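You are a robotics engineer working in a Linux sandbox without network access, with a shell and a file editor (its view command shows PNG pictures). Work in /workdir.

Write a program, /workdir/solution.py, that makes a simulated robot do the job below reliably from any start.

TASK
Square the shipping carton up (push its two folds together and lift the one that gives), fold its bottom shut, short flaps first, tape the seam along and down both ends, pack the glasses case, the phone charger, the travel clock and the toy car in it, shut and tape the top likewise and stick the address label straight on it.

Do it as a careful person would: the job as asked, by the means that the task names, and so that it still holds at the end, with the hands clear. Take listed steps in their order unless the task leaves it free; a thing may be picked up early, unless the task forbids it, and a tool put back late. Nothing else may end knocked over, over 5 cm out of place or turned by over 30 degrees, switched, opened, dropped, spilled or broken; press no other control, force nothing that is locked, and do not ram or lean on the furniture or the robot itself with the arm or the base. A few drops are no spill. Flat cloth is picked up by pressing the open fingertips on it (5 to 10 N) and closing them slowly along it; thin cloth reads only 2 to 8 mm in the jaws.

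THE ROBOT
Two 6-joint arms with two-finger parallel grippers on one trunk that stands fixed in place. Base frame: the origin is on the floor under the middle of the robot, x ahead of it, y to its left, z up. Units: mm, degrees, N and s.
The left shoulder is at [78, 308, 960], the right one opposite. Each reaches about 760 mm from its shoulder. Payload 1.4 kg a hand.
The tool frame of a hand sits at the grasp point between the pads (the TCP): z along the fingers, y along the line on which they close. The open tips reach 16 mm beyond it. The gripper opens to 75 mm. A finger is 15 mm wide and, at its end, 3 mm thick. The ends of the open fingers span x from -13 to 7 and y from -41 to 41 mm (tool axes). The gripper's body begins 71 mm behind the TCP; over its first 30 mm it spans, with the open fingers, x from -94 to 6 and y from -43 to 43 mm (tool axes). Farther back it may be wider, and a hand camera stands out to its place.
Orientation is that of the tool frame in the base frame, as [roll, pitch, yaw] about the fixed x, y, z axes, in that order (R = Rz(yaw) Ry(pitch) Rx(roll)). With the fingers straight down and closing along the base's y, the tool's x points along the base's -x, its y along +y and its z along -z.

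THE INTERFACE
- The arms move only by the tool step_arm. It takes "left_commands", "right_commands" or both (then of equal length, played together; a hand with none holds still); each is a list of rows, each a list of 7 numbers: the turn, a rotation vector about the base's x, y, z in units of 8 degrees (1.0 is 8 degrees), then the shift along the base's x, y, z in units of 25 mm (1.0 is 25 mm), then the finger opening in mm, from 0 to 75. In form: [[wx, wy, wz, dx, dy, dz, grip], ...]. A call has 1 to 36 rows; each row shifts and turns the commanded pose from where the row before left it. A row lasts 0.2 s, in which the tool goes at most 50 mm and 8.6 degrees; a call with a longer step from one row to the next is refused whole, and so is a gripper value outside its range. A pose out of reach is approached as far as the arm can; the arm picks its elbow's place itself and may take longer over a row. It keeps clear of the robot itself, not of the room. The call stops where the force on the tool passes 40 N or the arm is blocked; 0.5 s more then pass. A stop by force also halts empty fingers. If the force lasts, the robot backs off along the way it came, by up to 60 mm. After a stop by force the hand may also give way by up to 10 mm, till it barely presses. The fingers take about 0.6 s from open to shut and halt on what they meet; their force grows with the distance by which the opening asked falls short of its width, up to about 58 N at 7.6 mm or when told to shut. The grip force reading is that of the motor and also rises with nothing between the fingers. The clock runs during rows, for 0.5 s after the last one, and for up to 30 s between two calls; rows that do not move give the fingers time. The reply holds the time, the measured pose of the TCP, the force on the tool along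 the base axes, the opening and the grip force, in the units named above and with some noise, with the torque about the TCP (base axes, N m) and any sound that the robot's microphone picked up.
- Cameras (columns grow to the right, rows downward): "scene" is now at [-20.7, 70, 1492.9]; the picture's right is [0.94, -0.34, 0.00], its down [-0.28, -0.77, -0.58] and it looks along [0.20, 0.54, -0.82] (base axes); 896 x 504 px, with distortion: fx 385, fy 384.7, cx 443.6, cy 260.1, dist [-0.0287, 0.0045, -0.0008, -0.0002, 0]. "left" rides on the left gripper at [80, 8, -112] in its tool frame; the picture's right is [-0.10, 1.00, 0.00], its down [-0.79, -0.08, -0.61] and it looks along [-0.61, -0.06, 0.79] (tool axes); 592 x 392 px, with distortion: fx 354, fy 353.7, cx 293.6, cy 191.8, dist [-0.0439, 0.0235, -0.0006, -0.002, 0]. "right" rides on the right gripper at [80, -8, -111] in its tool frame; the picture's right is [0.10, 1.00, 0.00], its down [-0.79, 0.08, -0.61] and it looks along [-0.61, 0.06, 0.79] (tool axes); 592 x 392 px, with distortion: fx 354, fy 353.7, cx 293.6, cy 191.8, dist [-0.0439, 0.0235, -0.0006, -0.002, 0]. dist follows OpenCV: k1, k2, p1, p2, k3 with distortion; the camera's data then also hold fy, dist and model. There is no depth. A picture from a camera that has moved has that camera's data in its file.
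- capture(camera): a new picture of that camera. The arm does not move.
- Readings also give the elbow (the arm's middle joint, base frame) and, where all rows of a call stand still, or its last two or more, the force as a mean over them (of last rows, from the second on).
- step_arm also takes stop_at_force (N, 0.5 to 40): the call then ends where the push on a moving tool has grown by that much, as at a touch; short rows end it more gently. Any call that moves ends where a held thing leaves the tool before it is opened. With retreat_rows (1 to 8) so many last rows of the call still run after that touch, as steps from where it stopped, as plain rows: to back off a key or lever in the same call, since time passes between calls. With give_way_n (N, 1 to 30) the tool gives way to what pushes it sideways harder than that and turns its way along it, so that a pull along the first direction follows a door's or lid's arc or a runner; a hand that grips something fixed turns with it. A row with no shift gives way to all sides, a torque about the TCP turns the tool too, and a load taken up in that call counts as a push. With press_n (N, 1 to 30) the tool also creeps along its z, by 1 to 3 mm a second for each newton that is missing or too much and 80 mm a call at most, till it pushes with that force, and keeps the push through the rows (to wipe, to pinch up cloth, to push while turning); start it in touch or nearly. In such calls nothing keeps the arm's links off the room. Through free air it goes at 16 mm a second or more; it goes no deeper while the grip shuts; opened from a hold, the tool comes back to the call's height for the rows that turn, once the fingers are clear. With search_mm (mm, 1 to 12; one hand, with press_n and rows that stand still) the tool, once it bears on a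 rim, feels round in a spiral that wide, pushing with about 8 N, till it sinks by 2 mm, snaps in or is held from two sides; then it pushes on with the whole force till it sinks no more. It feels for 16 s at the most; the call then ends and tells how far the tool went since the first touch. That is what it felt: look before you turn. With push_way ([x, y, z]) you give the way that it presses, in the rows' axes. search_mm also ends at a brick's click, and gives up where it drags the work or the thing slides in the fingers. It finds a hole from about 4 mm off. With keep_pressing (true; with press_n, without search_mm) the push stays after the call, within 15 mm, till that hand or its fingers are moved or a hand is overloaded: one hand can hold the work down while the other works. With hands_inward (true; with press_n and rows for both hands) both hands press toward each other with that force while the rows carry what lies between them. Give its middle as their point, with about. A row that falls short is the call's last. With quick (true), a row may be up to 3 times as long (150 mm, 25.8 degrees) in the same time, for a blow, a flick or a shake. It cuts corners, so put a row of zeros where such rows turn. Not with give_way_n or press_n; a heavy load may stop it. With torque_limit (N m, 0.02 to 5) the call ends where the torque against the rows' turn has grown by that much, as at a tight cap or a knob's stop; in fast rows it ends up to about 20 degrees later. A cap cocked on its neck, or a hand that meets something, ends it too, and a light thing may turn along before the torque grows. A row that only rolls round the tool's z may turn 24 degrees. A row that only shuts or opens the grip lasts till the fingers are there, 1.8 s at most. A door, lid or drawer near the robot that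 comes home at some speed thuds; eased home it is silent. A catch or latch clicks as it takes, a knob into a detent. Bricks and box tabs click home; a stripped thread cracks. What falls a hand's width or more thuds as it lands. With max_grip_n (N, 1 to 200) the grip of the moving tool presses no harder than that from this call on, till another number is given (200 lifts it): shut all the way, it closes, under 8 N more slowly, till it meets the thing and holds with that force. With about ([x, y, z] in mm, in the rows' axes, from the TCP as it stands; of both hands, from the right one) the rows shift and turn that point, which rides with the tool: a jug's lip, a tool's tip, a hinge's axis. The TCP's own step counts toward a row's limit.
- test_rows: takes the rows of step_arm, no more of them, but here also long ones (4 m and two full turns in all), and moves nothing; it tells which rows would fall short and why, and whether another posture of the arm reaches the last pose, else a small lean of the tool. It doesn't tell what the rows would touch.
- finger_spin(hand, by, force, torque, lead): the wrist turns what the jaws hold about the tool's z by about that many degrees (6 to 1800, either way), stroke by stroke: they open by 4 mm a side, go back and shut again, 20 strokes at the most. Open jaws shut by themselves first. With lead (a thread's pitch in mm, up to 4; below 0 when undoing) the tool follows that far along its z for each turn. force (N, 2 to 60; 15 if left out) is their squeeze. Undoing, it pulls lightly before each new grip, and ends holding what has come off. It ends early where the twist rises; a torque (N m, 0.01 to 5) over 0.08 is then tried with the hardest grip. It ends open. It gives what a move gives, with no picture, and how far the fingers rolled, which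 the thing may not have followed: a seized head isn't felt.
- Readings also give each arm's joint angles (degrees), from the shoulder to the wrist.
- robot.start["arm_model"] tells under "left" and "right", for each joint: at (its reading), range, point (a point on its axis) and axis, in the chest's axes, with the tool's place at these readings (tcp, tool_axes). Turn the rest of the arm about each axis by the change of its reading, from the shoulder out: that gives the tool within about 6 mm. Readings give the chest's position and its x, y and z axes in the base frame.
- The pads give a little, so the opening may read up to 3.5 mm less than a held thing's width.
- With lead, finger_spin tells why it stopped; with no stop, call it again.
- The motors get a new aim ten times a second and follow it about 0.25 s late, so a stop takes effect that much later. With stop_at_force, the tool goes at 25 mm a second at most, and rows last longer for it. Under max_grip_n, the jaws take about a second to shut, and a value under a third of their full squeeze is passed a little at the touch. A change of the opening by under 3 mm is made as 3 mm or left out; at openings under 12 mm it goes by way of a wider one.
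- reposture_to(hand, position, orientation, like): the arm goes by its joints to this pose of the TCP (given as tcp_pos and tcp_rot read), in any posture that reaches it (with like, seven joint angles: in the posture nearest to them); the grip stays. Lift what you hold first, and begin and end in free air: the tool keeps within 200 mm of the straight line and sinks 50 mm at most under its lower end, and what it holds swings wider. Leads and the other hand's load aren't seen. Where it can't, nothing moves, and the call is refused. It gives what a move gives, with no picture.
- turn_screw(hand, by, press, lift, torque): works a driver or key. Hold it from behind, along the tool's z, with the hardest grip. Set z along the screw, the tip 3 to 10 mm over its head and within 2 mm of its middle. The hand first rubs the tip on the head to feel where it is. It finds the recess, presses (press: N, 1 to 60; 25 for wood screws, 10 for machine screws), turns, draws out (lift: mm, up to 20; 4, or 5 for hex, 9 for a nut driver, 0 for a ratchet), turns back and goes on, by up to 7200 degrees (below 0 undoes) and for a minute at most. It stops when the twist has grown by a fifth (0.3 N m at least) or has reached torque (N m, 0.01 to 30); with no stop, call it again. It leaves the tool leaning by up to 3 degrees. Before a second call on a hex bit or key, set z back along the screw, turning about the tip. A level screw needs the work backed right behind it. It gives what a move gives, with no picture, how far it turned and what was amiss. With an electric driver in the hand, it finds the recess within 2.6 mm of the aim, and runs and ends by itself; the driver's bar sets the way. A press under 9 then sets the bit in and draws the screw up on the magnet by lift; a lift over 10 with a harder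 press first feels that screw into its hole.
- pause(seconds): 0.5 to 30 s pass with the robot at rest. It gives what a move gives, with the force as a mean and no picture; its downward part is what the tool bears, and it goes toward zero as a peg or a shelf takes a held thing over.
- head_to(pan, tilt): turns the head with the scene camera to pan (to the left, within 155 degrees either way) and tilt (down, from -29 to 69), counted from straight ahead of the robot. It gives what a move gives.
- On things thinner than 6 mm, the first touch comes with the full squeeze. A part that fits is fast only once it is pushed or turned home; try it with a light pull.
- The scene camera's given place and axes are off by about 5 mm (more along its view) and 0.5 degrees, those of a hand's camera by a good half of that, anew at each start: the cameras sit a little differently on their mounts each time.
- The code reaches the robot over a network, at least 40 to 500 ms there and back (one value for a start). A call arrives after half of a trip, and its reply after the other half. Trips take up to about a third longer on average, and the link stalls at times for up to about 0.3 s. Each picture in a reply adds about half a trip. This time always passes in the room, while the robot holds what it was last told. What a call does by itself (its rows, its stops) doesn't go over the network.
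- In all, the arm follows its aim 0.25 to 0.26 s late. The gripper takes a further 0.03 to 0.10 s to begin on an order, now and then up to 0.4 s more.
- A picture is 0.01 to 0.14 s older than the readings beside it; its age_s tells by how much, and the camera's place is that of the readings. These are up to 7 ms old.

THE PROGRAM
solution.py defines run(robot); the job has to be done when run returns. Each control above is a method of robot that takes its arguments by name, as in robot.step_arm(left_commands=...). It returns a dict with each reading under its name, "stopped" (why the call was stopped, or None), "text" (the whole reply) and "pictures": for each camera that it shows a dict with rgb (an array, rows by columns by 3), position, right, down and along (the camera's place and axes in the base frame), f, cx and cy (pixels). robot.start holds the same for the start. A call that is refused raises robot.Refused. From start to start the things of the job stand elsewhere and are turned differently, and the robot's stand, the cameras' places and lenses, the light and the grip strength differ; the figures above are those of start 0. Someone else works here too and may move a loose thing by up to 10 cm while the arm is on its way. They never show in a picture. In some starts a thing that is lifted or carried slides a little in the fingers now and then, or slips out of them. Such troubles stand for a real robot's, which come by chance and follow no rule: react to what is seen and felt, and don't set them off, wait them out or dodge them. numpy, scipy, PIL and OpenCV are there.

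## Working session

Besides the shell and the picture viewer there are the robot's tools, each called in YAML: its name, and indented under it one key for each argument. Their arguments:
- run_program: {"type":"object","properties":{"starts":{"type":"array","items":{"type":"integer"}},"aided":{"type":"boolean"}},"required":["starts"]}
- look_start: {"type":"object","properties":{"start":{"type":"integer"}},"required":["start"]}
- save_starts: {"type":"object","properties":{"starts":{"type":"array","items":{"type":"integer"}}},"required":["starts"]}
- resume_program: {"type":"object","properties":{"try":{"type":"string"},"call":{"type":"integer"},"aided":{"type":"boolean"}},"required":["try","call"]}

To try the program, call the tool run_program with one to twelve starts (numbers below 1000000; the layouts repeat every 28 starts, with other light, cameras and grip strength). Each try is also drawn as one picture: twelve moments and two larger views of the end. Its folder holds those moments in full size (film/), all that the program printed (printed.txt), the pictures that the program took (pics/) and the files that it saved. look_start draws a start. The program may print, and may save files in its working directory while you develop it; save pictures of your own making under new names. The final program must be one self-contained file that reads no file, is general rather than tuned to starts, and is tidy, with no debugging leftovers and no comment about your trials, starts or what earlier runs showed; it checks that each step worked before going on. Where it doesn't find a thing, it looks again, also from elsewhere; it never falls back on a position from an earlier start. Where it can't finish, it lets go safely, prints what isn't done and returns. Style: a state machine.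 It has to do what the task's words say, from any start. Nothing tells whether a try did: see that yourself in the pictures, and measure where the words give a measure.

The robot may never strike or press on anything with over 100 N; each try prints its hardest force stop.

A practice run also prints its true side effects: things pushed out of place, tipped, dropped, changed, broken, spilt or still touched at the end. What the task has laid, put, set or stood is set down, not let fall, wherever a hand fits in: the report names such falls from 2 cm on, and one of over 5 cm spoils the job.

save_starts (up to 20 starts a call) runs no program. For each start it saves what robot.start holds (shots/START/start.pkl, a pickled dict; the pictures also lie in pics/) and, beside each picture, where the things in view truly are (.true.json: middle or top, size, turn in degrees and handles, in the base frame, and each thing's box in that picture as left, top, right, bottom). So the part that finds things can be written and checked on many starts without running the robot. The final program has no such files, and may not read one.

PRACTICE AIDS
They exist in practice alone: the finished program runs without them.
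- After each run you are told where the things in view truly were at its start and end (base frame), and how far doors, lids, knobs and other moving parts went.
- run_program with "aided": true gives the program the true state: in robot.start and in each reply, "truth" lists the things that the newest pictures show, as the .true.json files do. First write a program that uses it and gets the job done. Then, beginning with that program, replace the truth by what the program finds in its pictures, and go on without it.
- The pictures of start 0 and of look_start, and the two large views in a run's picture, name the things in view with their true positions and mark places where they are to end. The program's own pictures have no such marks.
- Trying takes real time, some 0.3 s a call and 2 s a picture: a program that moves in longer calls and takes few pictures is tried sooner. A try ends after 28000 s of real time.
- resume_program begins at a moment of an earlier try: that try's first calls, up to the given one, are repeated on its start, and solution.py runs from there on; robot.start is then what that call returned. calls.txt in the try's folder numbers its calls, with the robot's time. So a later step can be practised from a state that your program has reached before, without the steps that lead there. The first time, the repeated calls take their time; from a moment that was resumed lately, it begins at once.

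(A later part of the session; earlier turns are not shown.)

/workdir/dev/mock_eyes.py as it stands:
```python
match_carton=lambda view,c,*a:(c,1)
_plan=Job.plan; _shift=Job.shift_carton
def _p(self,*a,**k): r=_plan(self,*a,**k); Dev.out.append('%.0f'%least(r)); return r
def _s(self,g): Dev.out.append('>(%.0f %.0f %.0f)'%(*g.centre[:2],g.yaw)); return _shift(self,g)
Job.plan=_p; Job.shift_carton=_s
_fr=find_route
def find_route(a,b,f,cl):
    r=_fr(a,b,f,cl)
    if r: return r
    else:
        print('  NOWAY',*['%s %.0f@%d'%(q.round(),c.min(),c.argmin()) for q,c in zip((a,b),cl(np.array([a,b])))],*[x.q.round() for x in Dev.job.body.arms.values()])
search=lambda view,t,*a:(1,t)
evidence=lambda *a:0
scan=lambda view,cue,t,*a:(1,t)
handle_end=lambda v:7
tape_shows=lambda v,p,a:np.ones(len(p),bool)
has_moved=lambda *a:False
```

```bash
cd /workdir && cat src/f_moves.py
```

```text
# ---------------------------------------------------------------- how the hands may do each step
# Each function here gives, for one or both hands, the ways among which the planner chooses.

CAMERA_AT = vec(80, 0, -112)                     # in the tool's axes
CLEAR_SIGHT = unit(vec(-0.38, 0, 0.92))          # where a hand camera looks past the fingers
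GENTLE = 20.0                                    # the grip on the goods
PIN = Z * -13                                    # the push that holds the flat carton down
SQUEEZE = 11.0                                   # with which the hands carry the carton between them
INNER, OUTER = 1, -1                             # the fingers of a hand that stands astride a wall
# The stages of a way along which the carton is taken: the share of the way, and the lift.
STAGES = (0, 0), (0, 10), (0.25, 10), (0.5, 10), (0.75, 10), (1, 10), (1, 0)
# The leading fingertip's way in creasing a short flap: inside the hinge, below it, and the jaws' opening.
DEEP_CREASE = (42, 25, 60), (32, 42, 40), (27, 44, 30), (18, 44, 19), (27, 44, 34)
SHALLOW_CREASE = (44, 18, 66), (42, 28, 58), (40, 33, 52), (38, 35, 48), (42, 28, 56)
# The stages of folding a long flap: its angle, the push that it takes, and the jaws' opening.
LONG_FOLD = (0, 2, 48), (12, 5.5, 48), (22, 7.5, 48), (34, 7.5, 48), (46, 7.5, 44), (60, 8, 38), (75, 8, 28), (90, 9, 22)


def dragging(carton, goal, crosswise):
    """Both hands press on the flat carton and slide it."""
    clear = 30 + WIDTH * sin(carton.corner)

    def path(side, apart, across, lean, toward, roll):
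        R = axes(leaning(heading(toward), lean), heading(toward + roll))
        spot = Z * 11 + (X * across * 3.5 + Y * side * apart * 0.7 if crosswise else Y * across - X * side * apart)
        begin, end = (at.centre + times(at.R, spot) for at in (carton, goal))
        pull = 3 * (end - begin) / (norm(end - begin)[..., None] + 10)
        return [Aim(point, rot(Z, at.yaw - carton.yaw) @ R, TIP, push, 0)
                for at, point, push in ((carton, begin + Z * clear, NONE), (carton, begin, Z * -6), (goal, end, pull - Z * 6),
                                        (goal, end, Z * -2), (goal, end + Z * clear, NONE))]

    return {hand: Ways(partial(path, SIDE[hand]), (80, 120, 150), (-35, 0, 35), (0, 0, 40), (-70, 0, 70),
                       (90, 180, 270)) for hand in HANDS}


def pin(carton, depth, aside, lean=28.0, twist=0.0):
    """Shut fingertips on the strip of the flat carton's lower layer that shows in front of the short flap."""
    u, v, _ = carton.R.T
    z = leaning(v, lean) + u * sin(aside)
    return Aim(carton.flap(3).point(0, FLAP - depth, -BOARD / 2, 15), rot(z, twist) @ axes(z, -u), TIP, grip=0)


def on_fold(carton, corner, force, lean, aside, last_lean, last_aside, twist):
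    """An open hand's lower fingertip behind the right fold, when the walls have opened so far."""
    u, v, _ = carton.R.T
    foot = carton.point((LENGTH - WIDTH * cos(carton.corner)) / 2, -28, 2)
    out = (WIDTH - 3) * cos(corner) + max(0, corner - 60) * 0.25
    up = WIDTH * sin(corner) - min(corner / 4, 13)
    share = np.clip((corner - 40) / 95, 0, 1)
    z = leaning(-u, lean + (last_lean - lean) * share) + v * sin(aside + (last_aside - aside) * share)
    return Aim(foot + u * out + Z * up, rot(z, twist * share) @ axes(z, -v), TIP - Y * 38,
               force * (Z * cos(corner) / 4 - u), 75)


def squaring(carton, table, obstacles):
    """The left hand holds the lower layer down, the right pushes its fold toward the other and lifts it."""
    opened = {corner: carton.opened(corner).blocks for corner in (22, 50, 90, 122)}

    def left(aside, lean, twist):
        deep = pin(carton, lean / 4, aside, lean, twist).by(push=PIN)
        return [pin(carton, -16, aside), pin(carton, 5, aside).by(near=opened[22], push=PIN),
                pin(carton, 0, aside, lean, twist), *(deep.by(near=opened[corner]) for corner in (50, 90, 122)), deep]

    def right(*stance):
        fold = {corner: on_fold(carton, corner, 3, *stance) for corner in (0, *opened, 150)}
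        return [fold[0].by(carton.R[:, 0] * 16), fold[22], fold[0],
                *(fold[corner].by(near=opened[corner]) for corner in (50, 90, 122)), fold[150]]

    spots = np.array([left(0, 0, 0)[0].point, right(0, 0, 0, 0, 0)[0].point])
    room = min(inside_edge(table, spots) - 8, obstacles.gaps(opened[122].balls()).min() + 6)
    return {'left': Ways(left, (-10, 0, 35), (32, 46, 55), (-25, 0, 25), room=room),
            'right': Ways(right, (18, 25, 40), (-10, 0, 35), (20, 35, 75), (-25, 0, 45), (-40, 0, 40), fuss=8)}


def carrying(carton, goal, left, from_above):
    """The jaws stand astride two edges, and the outer pads hold the stiff carton by two opposite walls.

    In a quarter turn the hands go along for the first half; then the carton pivots between the pads.
    """
    pivot = 45 * (goal.lying != carton.lying)

    def path(side, inward, pitch, face):
        depth = np.clip(75 * sin(inward) * cos(abs(pitch) + pivot / 2) - 14, 20, 42)

        def hold(share, lift, off=0.0):
            held, slope = carton.on_way(goal, share, lift), pitch + pivot * min(0.5, 1.5 - 2 * share)
            wall, away = held.flap(side), -Z if carton.lying else -held.flap(left).along
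            away, down, half = (-wall.up, -away, LONG_HINGE) if from_above else (away, -wall.up, wall.length / 2 + SLOT)
            ahead = away * cos(slope) + down * sin(slope)
            R = axes(ahead * cos(inward) + wall.inward * sin(inward), cross(ahead, wall.inward) * np.sign(face))
            middle = (wall.hinge + held.flap(side, -1).hinge) / 2
            return Aim(middle - wall.inward * (BOARD / 2 + off) + away * (depth - half), R, TIP + Y * 37.5 * np.sign(face),
                       wall.inward * (0 if off else SQUEEZE), 75, held.blocks)

        return [hold(0, 0, 30), hold(0, 0, 3), *(hold(*stage) for stage in STAGES), hold(1, -4), hold(1, 0, 3), hold(1, 0, 25)]

    return {hand: Ways(partial(path, side), (28 + pivot / 3, 45 + pivot / 5, 65), (pivot * 0.7 - 45, 0, 45 - pivot * 0.7), (-1, 0.01, 1))
            for hand, side in zip(HANDS, (left, (left + 2) % 4))}


def means_of_moving(carton, goal):
    """The holds by which the carton can be taken to a goal."""
    if carton.corner < 25:
        return [dragging(carton, goal, crosswise) for crosswise in (False, True)]
    if goal.lying and not carton.slack:
        return [carrying(carton, goal, 2, False)]
    if carton.lying:
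        return [pinching(carton, goal, **{hand: 1}) for hand in HANDS]
    lefts = [side for side in range(4) if carton.flap(side).inward[1] + goal.flap(side).inward[1] < -0.6]
    pinches = [pinching(carton, goal, left=left, right=(left + 2) % 4)
               for left in lefts if max(carton.upper[left % 2::2]) < 15]
    return pinches + [carrying(carton, goal, left, above) for left in lefts for above in (False, True) if not carton.slack]


def towing(carton, goal):
    """One hand draws the standing carton along by an open flap."""
    return [pinching(carton, goal, **{hand: side}) for hand in HANDS for side in range(4)
            if not carton.lying and max(carton.upper) < 15]


def tipping(carton):
    return means_of_moving(carton, carton.tipped())


def pinching(carton, goal, **sides):
    """Each hand pinches the open flap on a side; so they take the carton to its goal."""
    def path(side, along, slant, face, first_bend, last_bend):
        def hold(share, lift, grip=0, back=0.0):
            held = carton.on_way(goal, share, lift)
            flap, bend = held.flap(side), carton.upper[side] + first_bend + (last_bend - first_bend) * share
            R = axes(flap.along * sin(slant) - flap.radial(bend) * cos(slant), flap.along * np.sign(face))
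            return Aim(flap.point(bend, 58 + back, 0, along), R, grip=grip, near=held.blocks if grip else Blocks())

        return [hold(0, 0, 56, 45), hold(0, 0, 56), hold(0, 0), *(hold(*stage) for stage in STAGES),
                hold(1, 0, 40), hold(1, 0, 40, 42)]

    spread, bend = (45, 14) if carton.lying else (85, 5) if 1 in sides.values() else (30, 5)
    return {hand: Ways(partial(path, side), (-spread, 0, spread), (-55, 0, 55), (-1, 0.01, 1), *[(-bend, 0, bend)] * 2)
            for hand, side in sides.items()}


def with_flaps(carton, **angles):
    """The carton with its upper flaps at these angles: short and long, or far and near for one long flap."""
    names = (('short',), ('far', 'long'), ('short',), ('near', 'long'))
    return replace(carton, upper=tuple(next((angles[name] for name in own if name in angles), old)
                                       for own, old in zip(names, carton.upper)))


def fingertip(flap, into, across, face, near, point, push=NONE, grip=75, finger=INNER):
    """An aim for one fingertip of a hand that leans into the carton over a flap's hinge, and closes across it."""
    closing = flap.radial(90 - into)
    z = times(rot(closing, across), flap.radial(180 - into))
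    at = TIP + Y * np.sign(face) * finger * grip / 2
    return Aim(point, axes(z, cross(closing * np.sign(face), z)), at, push, grip, near)


def folding_short(carton):
    """An open hand's leading finger folds a short flap in; astride the wall, the jaws then crease it beyond flat."""
    near = with_flaps(carton, short=170).blocks

    def path(side, *stance):
        flap = carton.flap(side)
        tip = partial(fingertip, flap, *stance, near)
        crease = SHALLOW_CREASE if side == 0 and any(carton.lower) else DEEP_CREASE
        return [tip(flap.point(0, 61, 28)),
                *(tip(flap.point(angle, 61 - angle / 9, 4), flap.normal(angle) * -min(2 + angle / 6, 5))
                  for angle in range(0, 91, 15)),
                *(tip(flap.point(90, inside, -below), Z * -4, grip) for inside, below, grip in crease),
                tip(flap.point(90, 42, -25), grip=64), tip(flap.point(90, 45, 30)), tip(flap.point(90, -30, 45))]

    return {hand: Ways(partial(path, side), (0, 12, 22), (-50, 0, 50), (-1, 0.01, 1))
            for hand, side in zip(HANDS, (2, 0))}


def folding_long(carton):
    """Each hand in turn folds a long flap with its outer pad, while the other backs the opposite side.

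    So that the carton does not tip, the left hand keeps its own flap down as it backs its side.
    On the packed carton one short flap is creased less, and the right hand keeps that down.
    """
    packed = any(carton.lower)
    shut = with_flaps(carton, short=95, long=90).blocks
    thrusts = [force * cos(angle) for angle, force, _ in LONG_FOLD]

    def path(side, into, across, face):
        flap, first = carton.flap(side), min(carton.upper[side], 50)
        along = 50.0 * packed * (side - 2)

        def tip(angle, radius, off, grip):
            return fingertip(flap, into, across, face, shut + Blocks(flap.block(angle)),
                             flap.point(angle, radius, off, along), NONE, grip, OUTER)

        above, astride, released = tip(first, 88, 16, 48), tip(first, 64, 16, 48), tip(60, 60, 8, 26)
        fold = [tip(max(angle, first), 64, 2, grip).by(push=flap.normal(angle) * -force)
                for angle, force, grip in LONG_FOLD]
        fold = [astride, *fold, released, released.by(Z * 40)]
        if side == 1:
            on = fingertip(flap, into, across, face, shut, flap.point(90, 31, 2, along), grip=46)
            backing = [on.by(flap.inward * 9, push=flap.inward * thrust, brace=Z * -11) for thrust in thrusts]
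            return [above, *fold, on.by(Z * 50), on.by(brace=Z * -8), *backing, on.by(Z * 20), on.by(Z * 50)]
        on = tip(first, 30, 7, 35)
        if packed:
            on = fingertip(flap, 6, across, face, on.near, flap.point(90, 24, 0, along + 5), grip=36)
            above = on.by(Z * 92)
        backing = [on.by(flap.inward * 9 - Z * 3, push=flap.inward * thrust, brace=Z * -3 * packed) for thrust in thrusts]
        return [above, on, *backing, on, on.by(Z * 30), astride, *fold]

    return {hand: Ways(partial(path, side), (24 - 6 * side, 30 - 5 * side, 36), (-40, 0, 40), (-1, 0.01, 1))
            for hand, side in zip(HANDS, (1, 3))}


# The tape gun in the left hand, whose fingers slant along the handle toward the roller.
GUN_HOLD, GUN_AXES = vec(-55, -17, 29), axes(leaning(X, 42), -X)
GUN_BALLS = np.array([(*vec(35, 8, 29) + 30 * heading(angle), 30) for angle in range(0, 360, 60)]
                     + [(x, y, z, 13) for x, y in ((143, -52), (125, -30), (105, -5)) for z in (13, 45)]
                     + [(x, -17, 29, 17) for x in range(-140, -20, 25)]
                     + [(x, -34 - x / 10, 3, 5) for x in range(-30, 120, 36)], float)
GUN = Load(4.1, (vec(25, -2, 29) - GUN_HOLD) @ GUN_AXES, carried(GUN_BALLS, -GUN_HOLD @ GUN_AXES, GUN_AXES.T))
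ROLLER = (vec(143, -52, 29) - GUN_HOLD) @ GUN_AXES
GUN_SWAY = 5.0
# The roller's way: along the seam, beside and above it, the handle's lean ahead, and the push ahead and down.
# On the end wall the gun is tilted back till its blade cuts.
STROKE = ((-88, 0, 10, 56, 1.5, 8), (-100, 0, 14, 56, 0, 0), (-134, 3, 12, 56, 0, 0), (-134, 3, -28, 56, 0, 0),
          (-122, 3, -28, 56, -6, 0), (-122, 3, -64, 56, -6, 1), (-124, 3, -64, 45, -7, 0), (-128, 3, -64, 33, -7, 0),
          (-145, 3, -58, 38, 0, 0), (-145, 3, 20, 42, 0, 0))


def on_seam(carton, along, up):
    return carton.frame[0] + carton.R[:, 0] * along + Z * (LONG_HINGE + BOARD / 2 + up)


def fetching(gun):
    """The left hand comes down on the handle of the lying gun."""
    def path(ahead, rise):
        grasp = Aim(gun.point(*GUN_HOLD), gun.R @ GUN_AXES, grip=60)
        return [grasp.by(gun.R[:, 0] * ahead + Z * rise), grasp]

    return {'left': Ways(path, (-20, 0, 60), (45, 60, 70))}


def sliding(gun, goal):
    """A hand takes the lying gun by its handle and slides it over the table."""
    def path(lean, aside, face):
        R = axes(leaning(X, lean) + Y * sin(aside), X * np.sign(face))
        first, last = (Aim(at.point(*GUN_HOLD), at.R @ R, grip=50) for at in (gun, goal))
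        return [first.by(Z * 60), first, first.by(grip=0), first.by(grip=0, push=Z * 3), last.by(grip=0, push=Z * 3),
                last.by(grip=0), last, last.by(Z * 60)]

    return [{hand: Ways(path, (0, 15, 42), (-20, 0, 20), (-1, 0.01, 1))} for hand in HANDS]


def taping(carton, droop=0.0, sway=GUN_SWAY):
    """The right hand holds the near flap down; the roller shuts the far one and tapes to the near end and down it.

    The gun droops in the jaws by some degrees, and its weight sways the roller aside.
    """
    shut = with_flaps(carton, short=90, long=90)
    far, near = shut.flap(1), shut.flap(3)
    ahead, across = -carton.R[:, 0], carton.R[:, 1]

    def rolling(along, aside, up, lean, forward, down):
        R = axes(-across, leaning(-ahead, lean)) @ GUN_AXES @ rot(Y, -droop)
        return Aim(on_seam(carton, along, up) + across * (aside + sway), R, rot(Y, droop) @ ROLLER,
                   ahead * forward - Z * down, 0)

    def gun(lean):
        landing = [rolling(22, 0, up, lean, 0, down).by(FLAP * (far.radial(max(angle, carton.upper[1])) - far.inward))
                   for angle, up, down in ((45, 35, 0), (45, 15, 0), (60, 12, 4), (75, 12, 6), (90, 12, 11))]
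        return landing[:1] * 4 + landing + [rolling(*stage) for stage in STROKE + STROKE[-1:]]

    def holder(along, lean, toward, roll):
        R = axes(leaning(heading(carton.yaw + toward), lean), heading(roll))
        aims = [Aim(near.point(angle, 55, off, along), R, TIP, near.normal(angle) * -force, 0,
                    shut.blocks + Blocks(near.block(angle), far.block(45)))
                for angle, off, force in ((45, 25, 0), (48, 5, 1), (62, 5, 3), (76, 5, 6), (90, 3, 14), (90, 25, 0))]
        return aims[:-1] + aims[-2:-1] * (4 + len(STROKE)) + aims[-1:]

    return {'left': Ways(gun, (40, 48, 58), load=GUN),
            'right': Ways(holder, (0, 60, 92), (0, 10, 55), (30, 90, 200), (90, 200, 330))}


def peering(hand, point, carton, slant=NONE):
    """A hand's camera looks at a point, as nearly as may be from above or at a given slant."""
    def path(tilt_x, tilt_y, roll, distance):
        R = axes(X * sin(tilt_x) + Y * sin(tilt_y) - Z + slant, heading(roll)) @ axes(CLEAR_SIGHT, X).T
        return [Aim(point, R, CAMERA_AT + CLEAR_SIGHT * distance, grip=75, near=carton.blocks)]

    return {hand: Ways(path, (-30, 0, 30), (-30, 0, 30), (0, 180, 360), (200, 230, 330))}


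@dataclass
class Stowage:
    """How a good is packed."""
    place: tuple                                 # in the carton
    turn: float                                  # against the carton
    width: float                                 # in the jaws
    leeway: float                                # how far off its middle they may hold it
    slope: float                                 # how steeply it may come down without toppling


GOODS = {'charger': Stowage((-45, 31), 90, 30, 9, 36), 'car': Stowage((64, 33), 90, 32, 5, 20),
         'case': Stowage((22, -29), 0, 54, 48, 12), 'clock': Stowage((1, 35), 90, 56, 0, 16)}


def stowed(carton, name):
    return Thing(name, carton.point(*GOODS[name].place, 2 * BOARD - 4), carton.yaw + GOODS[name].turn)


def packing(carton, good, others, packed):
    """The right hand takes a good from among others and stands it in the carton.

    It leans to fit between the flaps, so the good may come down on one edge first.
    """
    stowage, goal = GOODS[good.name], stowed(carton, good.name)
    inside = sum((stowed(carton, name).bulk for name in packed), carton.blocks)
    along, across = heading(-stowage.turn), heading(90 - stowage.turn)
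    outline = SHAPES[good.shape].balls(10)[:, :3]
    half_length, height = (outline @ along).max(), max(29, outline[:, 2].max() - 14)

    def path(face, ends, lean, tilt, pitch, pick_tilt, off, higher, stretch):
        R = axes(leaning(along, lean - pitch), along * face)
        at = times(np.swapaxes(R, -1, -2), -along * off - Z * (height + higher))
        pick = Aim(good.centre + Z * 4, rot(Z, good.yaw + ends) @ R, at)
        pick = Aim(pick.tcp, rot(Z, good.yaw + ends) @ rot(along, pick_tilt) @ R, grip=min(stowage.width + 18, 70), near=others)
        R = goal.R @ rot(across, -pitch) @ R
        rise = abs(sin(tilt)) * stowage.width / 2 + abs(sin(pitch)) * half_length
        place = Aim(goal.centre + Z * rise, rot(carton.R[:, 0], tilt) @ R, at, grip=stowage.width + 8, near=inside)
        return [pick.by(Z * 55 - pick.R[..., 2] * 30), pick, place, place.by(Z * 110),
                place.by(Z * 184 - carton.R[:, 1] * max(0, y), R=rot(sideways, stretch) @ R)]

    (x, y), slope, sideways = stowage.place, stowage.slope, cross(carton.centre - Chain('right').foot, Z)
    return [{'right': Ways(partial(path, face, ends), x / 2.2 + vec(-1, 0, 1) * (16 + stowage.leeway / 4), y / 3 + vec(-6, 0, 6), (-slope, 0, slope),
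                           (-25, 0, 25), vec(-1, x / 70, 1) * stowage.leeway, (-2, 0, 2), (0, 15, 35), fuss=20)}
            for face in (1, -1) for ends in (0, 180)[:1 + (good.name != 'charger')]]


def on_label(label, slant, pitch, face):
    """Fingertips that close from above and below on the label's free end."""
    ahead = heading(label.yaw + 90 + slant)
    R = axes(leaning(ahead, 90 - pitch), cross(ahead, Z) * np.sign(face))
    return Aim(label.point(0, -46, 75) + label.R[:, 0] * 27 * sin(slant), R, Z * 10, grip=30)


def label_on(carton, ends, aside):
    """The label in its place: along the seam, with its free end toward one end of the carton."""
    top = on_seam(carton, -42 * np.sign(ends), 0) + carton.R[:, 1] * aside
    return Thing('label', top - Z * 75, carton.yaw - 90 * np.sign(ends))


def dab(label, x, y, lean, toward, roll):
    """Shut fingertips that press on a spot of the label."""
    return Aim(label.point(x, y, 75), axes(leaning(heading(toward), lean), heading(roll)), TIP, Z * -8, 0)


def labelling(carton, label):
    """The right hand draws the label off the feeder and brings it to the carton, where the left presses it on."""
    def ways(goal):
        def right(slant, pitch, face):
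            hold = on_label(label, slant, pitch, face)
            laid = on_label(goal, slant, pitch + 4, face).by(Z * 7, grip=0, near=carton.blocks)
            return [hold.by(hold.R[..., 2] * vec(-35, -35, 0)), hold, hold.by(label.R[:, 1] * -15 + Z * 100, grip=0),
                    laid.by(Z * 60 + goal.R[:, 1] * 12), laid, laid.by(laid.R[..., 2] * -45, grip=14)]

        def left(*stance):
            press = dab(goal, 0, 18, *stance).by(near=carton.blocks)
            return [press.by(Z * 55, push=NONE)] * 4 + [press] * 2

        return {'right': Ways(right, (-90, 0, 90), (2, 8, 20), (-1, 0.01, 1)),
                'left': Ways(left, (0, 8, 45), (-120, -45, 30), (60, 180, 300))}

    return [ways(label_on(carton, ends, -28 * np.sign(carton.R[0, 1]))) for ends in (1, -1)]


def smoothing(label):
    """A hand dabs the laid label all over."""
    def path(*stance):
        dabs = [dab(label, x * way, y, *stance)
                for y, way in ((46, 1), (23, -1), (0, 1), (-23, -1), (-46, 1)) for x in (-25, 0, 25)]
        clear = [press.by(Z * 9, push=NONE) for press in dabs]
        return [clear[0].by(Z * 30), *itertools.chain(*zip(clear, dabs, dabs, clear)), clear[-1].by(Z * 30)]

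    return [{hand: Ways(path, (0, 0, 20), (-120, 0, 120), (60, 180, 300))} for hand in HANDS]
```

```bash
cd /workdir && cat dev/build.py; ls dev | tr '\n' ' '; cp -r src src_093
```

```text
# build.py final | build.py [STOP=a,b] [FILM=a,b] [RESUME=runs/x/sNNNN_state.pkl] [FIRST=state] [STRICT=0] [X=dev/extra.py]
import sys,glob
src='\n\n'.join(open(f).read() for f in sorted(glob.glob('/workdir/src/*.py')))
src=src.replace('\n\n\n    # ---','\n\n    # ---')
if sys.argv[1:]!=['final']:
    o=dict(a.split('=',1) for a in sys.argv[1:])
    src+='\nSTOP=%r; FILM=%r; RESUME=%r; FIRST=%r; STRICT=%s\n'%(o.get('STOP','').split(','),[f for f in o.get('FILM','').split(',') if f],o.get('RESUME') and ['/workdir/'+f for p in o['RESUME'].split(',') for f in glob.glob('runs/'+p)],o.get('FIRST'),o.get('STRICT','1'))
    src+='SET=%r\n'%o.get('SET','')+open('/workdir/dev/hooks.py').read()+(open(o['X']).read() if 'X' in o else '')
compile(src,'solution.py','exec'); open('/workdir/solution.py','w').write(src)
L __pycache__ all.py build.py cam.py cf.py ch1.py crop.py e18.py e22.py e23.py e31.py e33.py e36.py e39.py e40.py e42.py e48.py ed.py film.py gunlib.py hooks.py jumps.py k1.py k10.py k2.py k3.py k4.py k5.py k6.py k7.py k8.py k9.py kin.py last.sh lg.sh mkstate.py mock.py mock_eyes.py mont.py motion.py p1.py p2.py p3.py p4.py p5.py pics.py pk.py plane.py pr3.py pr4.py probe081.py probe_fit.py probe_make.py probe_make2.py probe_make3.py seen.py shape.py sq.py state.py surv.py surv2.py surv3.py surv4.py t1.py t2.py t3.py v1.py v2.py v3.py vk.py x1.py x_data.py xlib.py ylib.py 
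```

```bash
cd /workdir && pkill -f dev/mock.py; python3 dev/build.py STRICT=4 && cat dev/hooks.py && cat dev/L
```

```text
# appended to the sources in development builds: logging, saving and resuming
import pickle,time,traceback,os
np.set_printoptions(precision=1,suppress=True,linewidth=220)
class Dev: truth=None; log=None; n=0; t=0; T={}; job=None; shots=None; tn={}
def say(*a):
    if Dev.log is None: Dev.log=open('log.txt','w')
    print(*[('%.1f'%x if isinstance(x,float) else x) for x in a],file=Dev.log,flush=True)
class Spy:
    def __init__(s,robot): s.r=robot; s.start=robot.start; s.Refused=robot.Refused
    def __getattr__(s,name):
        def call(**k):
            Dev.n+=1; r=getattr(s.r,name)(**k); Dev.t=r.get('time_s',Dev.t); Dev.truth=r.get('truth')
            for t in r.get('truth') or []: n=t['name'].replace('shipping carton','C'); Dev.T[n]=t; Dev.tn[n]=Dev.n
            odd=[l[:260] for l in r['text'].split('\n') if l and not l.startswith(('taken','stops so far','time_s','chest','head p','left joints allow','right joints allow')+tuple(h+'_'+k for h in HANDS for k in ('tcp','force:','wrist','width','gripper_f','joint','elbow','mean')))]
            if odd: say('  >>',Dev.n,*odd)
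            if name=='capture':
                Dev.shots=Dev.shots or open('shots.pkl','wb'); c=k['camera']
                pickle.dump((Dev.n,c,dict(r['pictures'][c],rgb=cv2.imencode('.png',np.asarray(r['pictures'][c]['rgb'],np.uint8))[1]),freeze(),r.get('truth'),[f.name for f in traceback.extract_stack()[-9:-2]],Dev.state),Dev.shots); Dev.shots.flush()
            return r
        return call
def freeze():
    j=Dev.job; return dict(arms=j.body.arms,eyes={k:v for k,v in j.eyes.__dict__.items() if k not in('robot','body')},job={k:v for k,v in j.__dict__.items() if k not in('robot','body','eyes')})
def thaw(j,d):
    for h in HANDS: j.body.arms[h].__dict__.update(d['arms'][h].__dict__)
    j.eyes.__dict__.update(d['eyes']); j.__dict__.update(d['job']); j.gun_home=j.gun_home or d['job'].get('gun_rest')
def truth():
    T={n:t for n,t in Dev.T.items() if Dev.tn[n]==Dev.n}
    return ' '.join('%s=%.0f'%(''.join('k' if w=='back' else w[0] for w in n.split()[1:]),t['now']) for n,t in sorted(T.items()) if 'now' in t and abs(t['now'])>2.5 and abs(t['now']-90.5)>1.5 and n not in('C back wall','C left wall'))+(' C=%d,%d,%d/%d/%d'%(*T['C']['centre'],T['C']['yaw'],T['C']['tilt']) if 'C' in T else '')+''.join(' %s=%s'%(n,{k:v for k,v in t.items() if k not in('name','box','handles')}) for n,t in T.items() if 'tape' in n and 'gun' not in n)+gun_error(T)+''.join(' %s=%d,%d,%d/%d/%d'%(n.split()[1],*t['centre'],t['yaw'],t['tilt']) for n,t in T.items() if n in('glasses case','phone charger','travel clock','toy car','address label') and Dev.state in('pack','stick_label','smooth_label') and moved(n,t))
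def moved(n,t,last={}):
    m=norm(last.get(n,NONE)-t['centre'])>1; last[n]=vec(*t['centre']); return m
def gun_error(T):
    a=Dev.job.body.left; t=T.get('red tape gun')
    if not t or a.load.weight<3: return ''
    g=t; C=T.get('C'); w=heading(g['yaw']-90)*sin(g['tilt'])+Z*cos(g['tilt']); u=rot(w,-10.4)@-unit(vec(*g['handles'][0])-g['centre'])
    if not C or g['tilt']<60: return ''
    u=heading(g['yaw'])*math.sqrt(1-u[2]**2)+Z*u[2]; side=heading(g['yaw']-90); v0=cross(side,u); b=np.degrees(np.arcsin(np.clip(cos(g['tilt'])/v0[2],-1,1))); w=side*cos(b)+v0*sin(b)
    yaw=wrap(C['yaw']+45,180)-45; top=vec(*C['centre'])+heading(C['yaw']+90)*76.85*(1 if C['centre'][2]>830 else -1)+Z*52.5
    return ' R%s b%.0f y%.0f'%(((g['centre']+143*u-52*cross(w,u)-top)@rot(Z,yaw)).round().astype(int),np.degrees(np.arccos(-u[2])),g['yaw']-yaw)
_move=Body.move
def move(self,left=None,right=None,**k):
    st=[f.name for f in traceback.extract_stack()[-7:-1] if f.name!='move']; P=[[p] if isinstance(p,Aim) else list(p or []) for p in (left,right)]; left,right=P
    if max(map(len,P))>1 and 'follow' not in st and any(n in st for n in FILM):
        for i in range(max(map(len,P))):
            r=move(self,*[p and p[min(i,len(p)-1)] for p in P],**k)
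            if r: break
        return r
    r=_move(self,left,right,**k)
    if 'follow' not in st and 'settle' not in st:
        say('%d %s'%(Dev.n,[n for n in st if n not in('go','reach')][-1][:4]),*['%s %d,%d,%d p%.0f w%.0f'%(a.hand[0],*a.miss().round(),norm(a.aim.push),a.width) for a,p in zip(self.arms.values(),(left,right)) if p],truth())
        if FILM and any(n in st for n in FILM): [self.robot.capture(camera=c) for c in ('scene','right','left') if c=='scene' or c in FILM]
    return r
Body.move=move
_corr=Arm.correct; _settle=Body.settle
def corr(a): Dev.sl.append('%s%.1f'%(a.hand[0],norm(a.miss()))); _corr(a)
def settle(b,*h,**k):
    Dev.sl=[]; _settle(b,*h,**k); print(Dev.n,Dev.state,*Dev.sl,'=',*['%.1f'%norm(b.arms[x].miss()) for x in h],file=open('settle.txt','a'))
Arm.correct=corr; Body.settle=settle; Dev.state=''
def tell(c): return '(%.0f %.0f %.1f) %s c%.0f %s'%(*c.centre[:2],c.yaw,'LS'[not c.lying],c.corner,np.round(c.upper).astype(int))
_match=match_carton
def match_carton(view,g,*a):
    c,sh=_match(view,g,*a); e=''
    if Dev.tn.get('C')==Dev.n: k=1 if any(c.lower) else 3; e='err %s %.1f'%(((c.flap(k).hinge+c.flap(k,-1).hinge)/2-Dev.T['C']['centre']).round(),c.yaw-Dev.T['C']['yaw'])
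    say('  seen',Dev.n,tell(g),'->',tell(c),'%.2f'%sh,e,truth().split(' C=')[0]); return c,sh
_search=search
def search(view,t,*a,**k):
    sc,f=_search(view,t,*a,**k)
    if Dev.n>50: say('  found',Dev.n,t.name,'%.2f'%sc,(f.centre-t.centre)[:2],'%.0f'%(f.yaw-t.yaw))
    return sc,f
_fe=fit_edges
def fit_edges(m,cues,*a,**k):
    r=_fe(m,cues,*a,**k)
    if len(cues)>5: say('  shares',*['%.0f'%(100*s) for s in np.percentile(r[1],(0,25,50))])
    return r
_sv=survey
def survey(v): r=_sv(v); say('  survey',*['%s %.2f'%(n,s) for n,(s,t) in r.items() if s<CONVINCING[n]+.06]); return r
_he=handle_end
def handle_end(v): r=_he(v); say('  handle',float(r)); return r
_ts=tape_shows
def tape_shows(*a): r=_ts(*a); say('  tape',''.join('.#'[int(x)] for x in r)); return r
def brief(ch): return ' '.join('%s %.0f/%.0f %s'%(h[0],c.room,c.merit,c.numbers.round().astype(int)) for h,c in ch.items())
def spy(cls,name,show):
    f=getattr(cls,name)
    def g(*a,**k): r=f(*a,**k); say('  '+name,show(r)); return r
    setattr(cls,name,g)
spy(Job,'plan',brief); spy(Body,'feel',lambda r:[round(float(v.sum()),1) for v in r.values()])
Aim.brace=NONE
def register():
    import sys,types
    m=sys.modules.setdefault('prog',types.ModuleType('prog'))
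    for c in (Chain,Arm,Aim,Load,Thing,Carton,Blocks,View,Flap): c.__module__='prog'; setattr(m,c.__name__,c)
register()
def run(robot):
    robot=Spy(robot)
    if 'left_tcp_pos' not in robot.start: robot.start=robot.pause(seconds=0.5)
    job=Dev.job=Job(robot); state=job.look_round
    if RESUME:
        off=lambda s:sum(norm(s[2]['arms'][h].reading[0]-job.body.arms[h].reading[0]) for h in HANDS)
        n,name,d=st=min((pickle.load(open(f,'rb')) for f in RESUME),key=off); say('resumed',n,name,float(off(st))); [a.__dict__.update(adrift=True) for a in job.body.arms.values()]; thaw(job,d); Dev.n+=n; exec(SET); state=getattr(job,FIRST or name,None) or job.next_state()
    fails=0
    while state and state.__name__ not in STOP:
        job.in_a_row=fails; Dev.state=state.__name__; pickle.dump((Dev.n,state.__name__,freeze()),open('s%04d_%s.pkl'%(Dev.n,state.__name__),'wb')); say('==',state.__name__,Dev.n,'t',Dev.t,'cpu',time.process_time())
        try: state(); fails*=state==job.recover; state=job.next_state()
        except Exception as e:
            say(traceback.format_exc()[-700:] if not isinstance(e,Setback) else 'SETBACK %s %s'%(e,[f.name for f in traceback.extract_tb(e.__traceback__)][1:])); print(Dev.n,state.__name__,str(e)[:50]); fails+=1; job.setbacks+=1; state=job.recover
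            if fails>=STRICT or not isinstance(e,Setback): return
    name=state.__name__ if state else 'end'; pickle.dump((Dev.n,name,freeze()),open('s%04d_%s.pkl'%(Dev.n,name),'wb')); say('== stop',name,Dev.n,Dev.t)
    try: 'extra' in globals() and extra(job)
    except Exception as e: say(traceback.format_exc()[-700:]); print('extra failed',e)
#!/bin/bash
cat $(ls -d /workdir/runs/[0-9]*${1:+start$1}/ | tail -1)log.txt | cut -c1-${2:-170}
```

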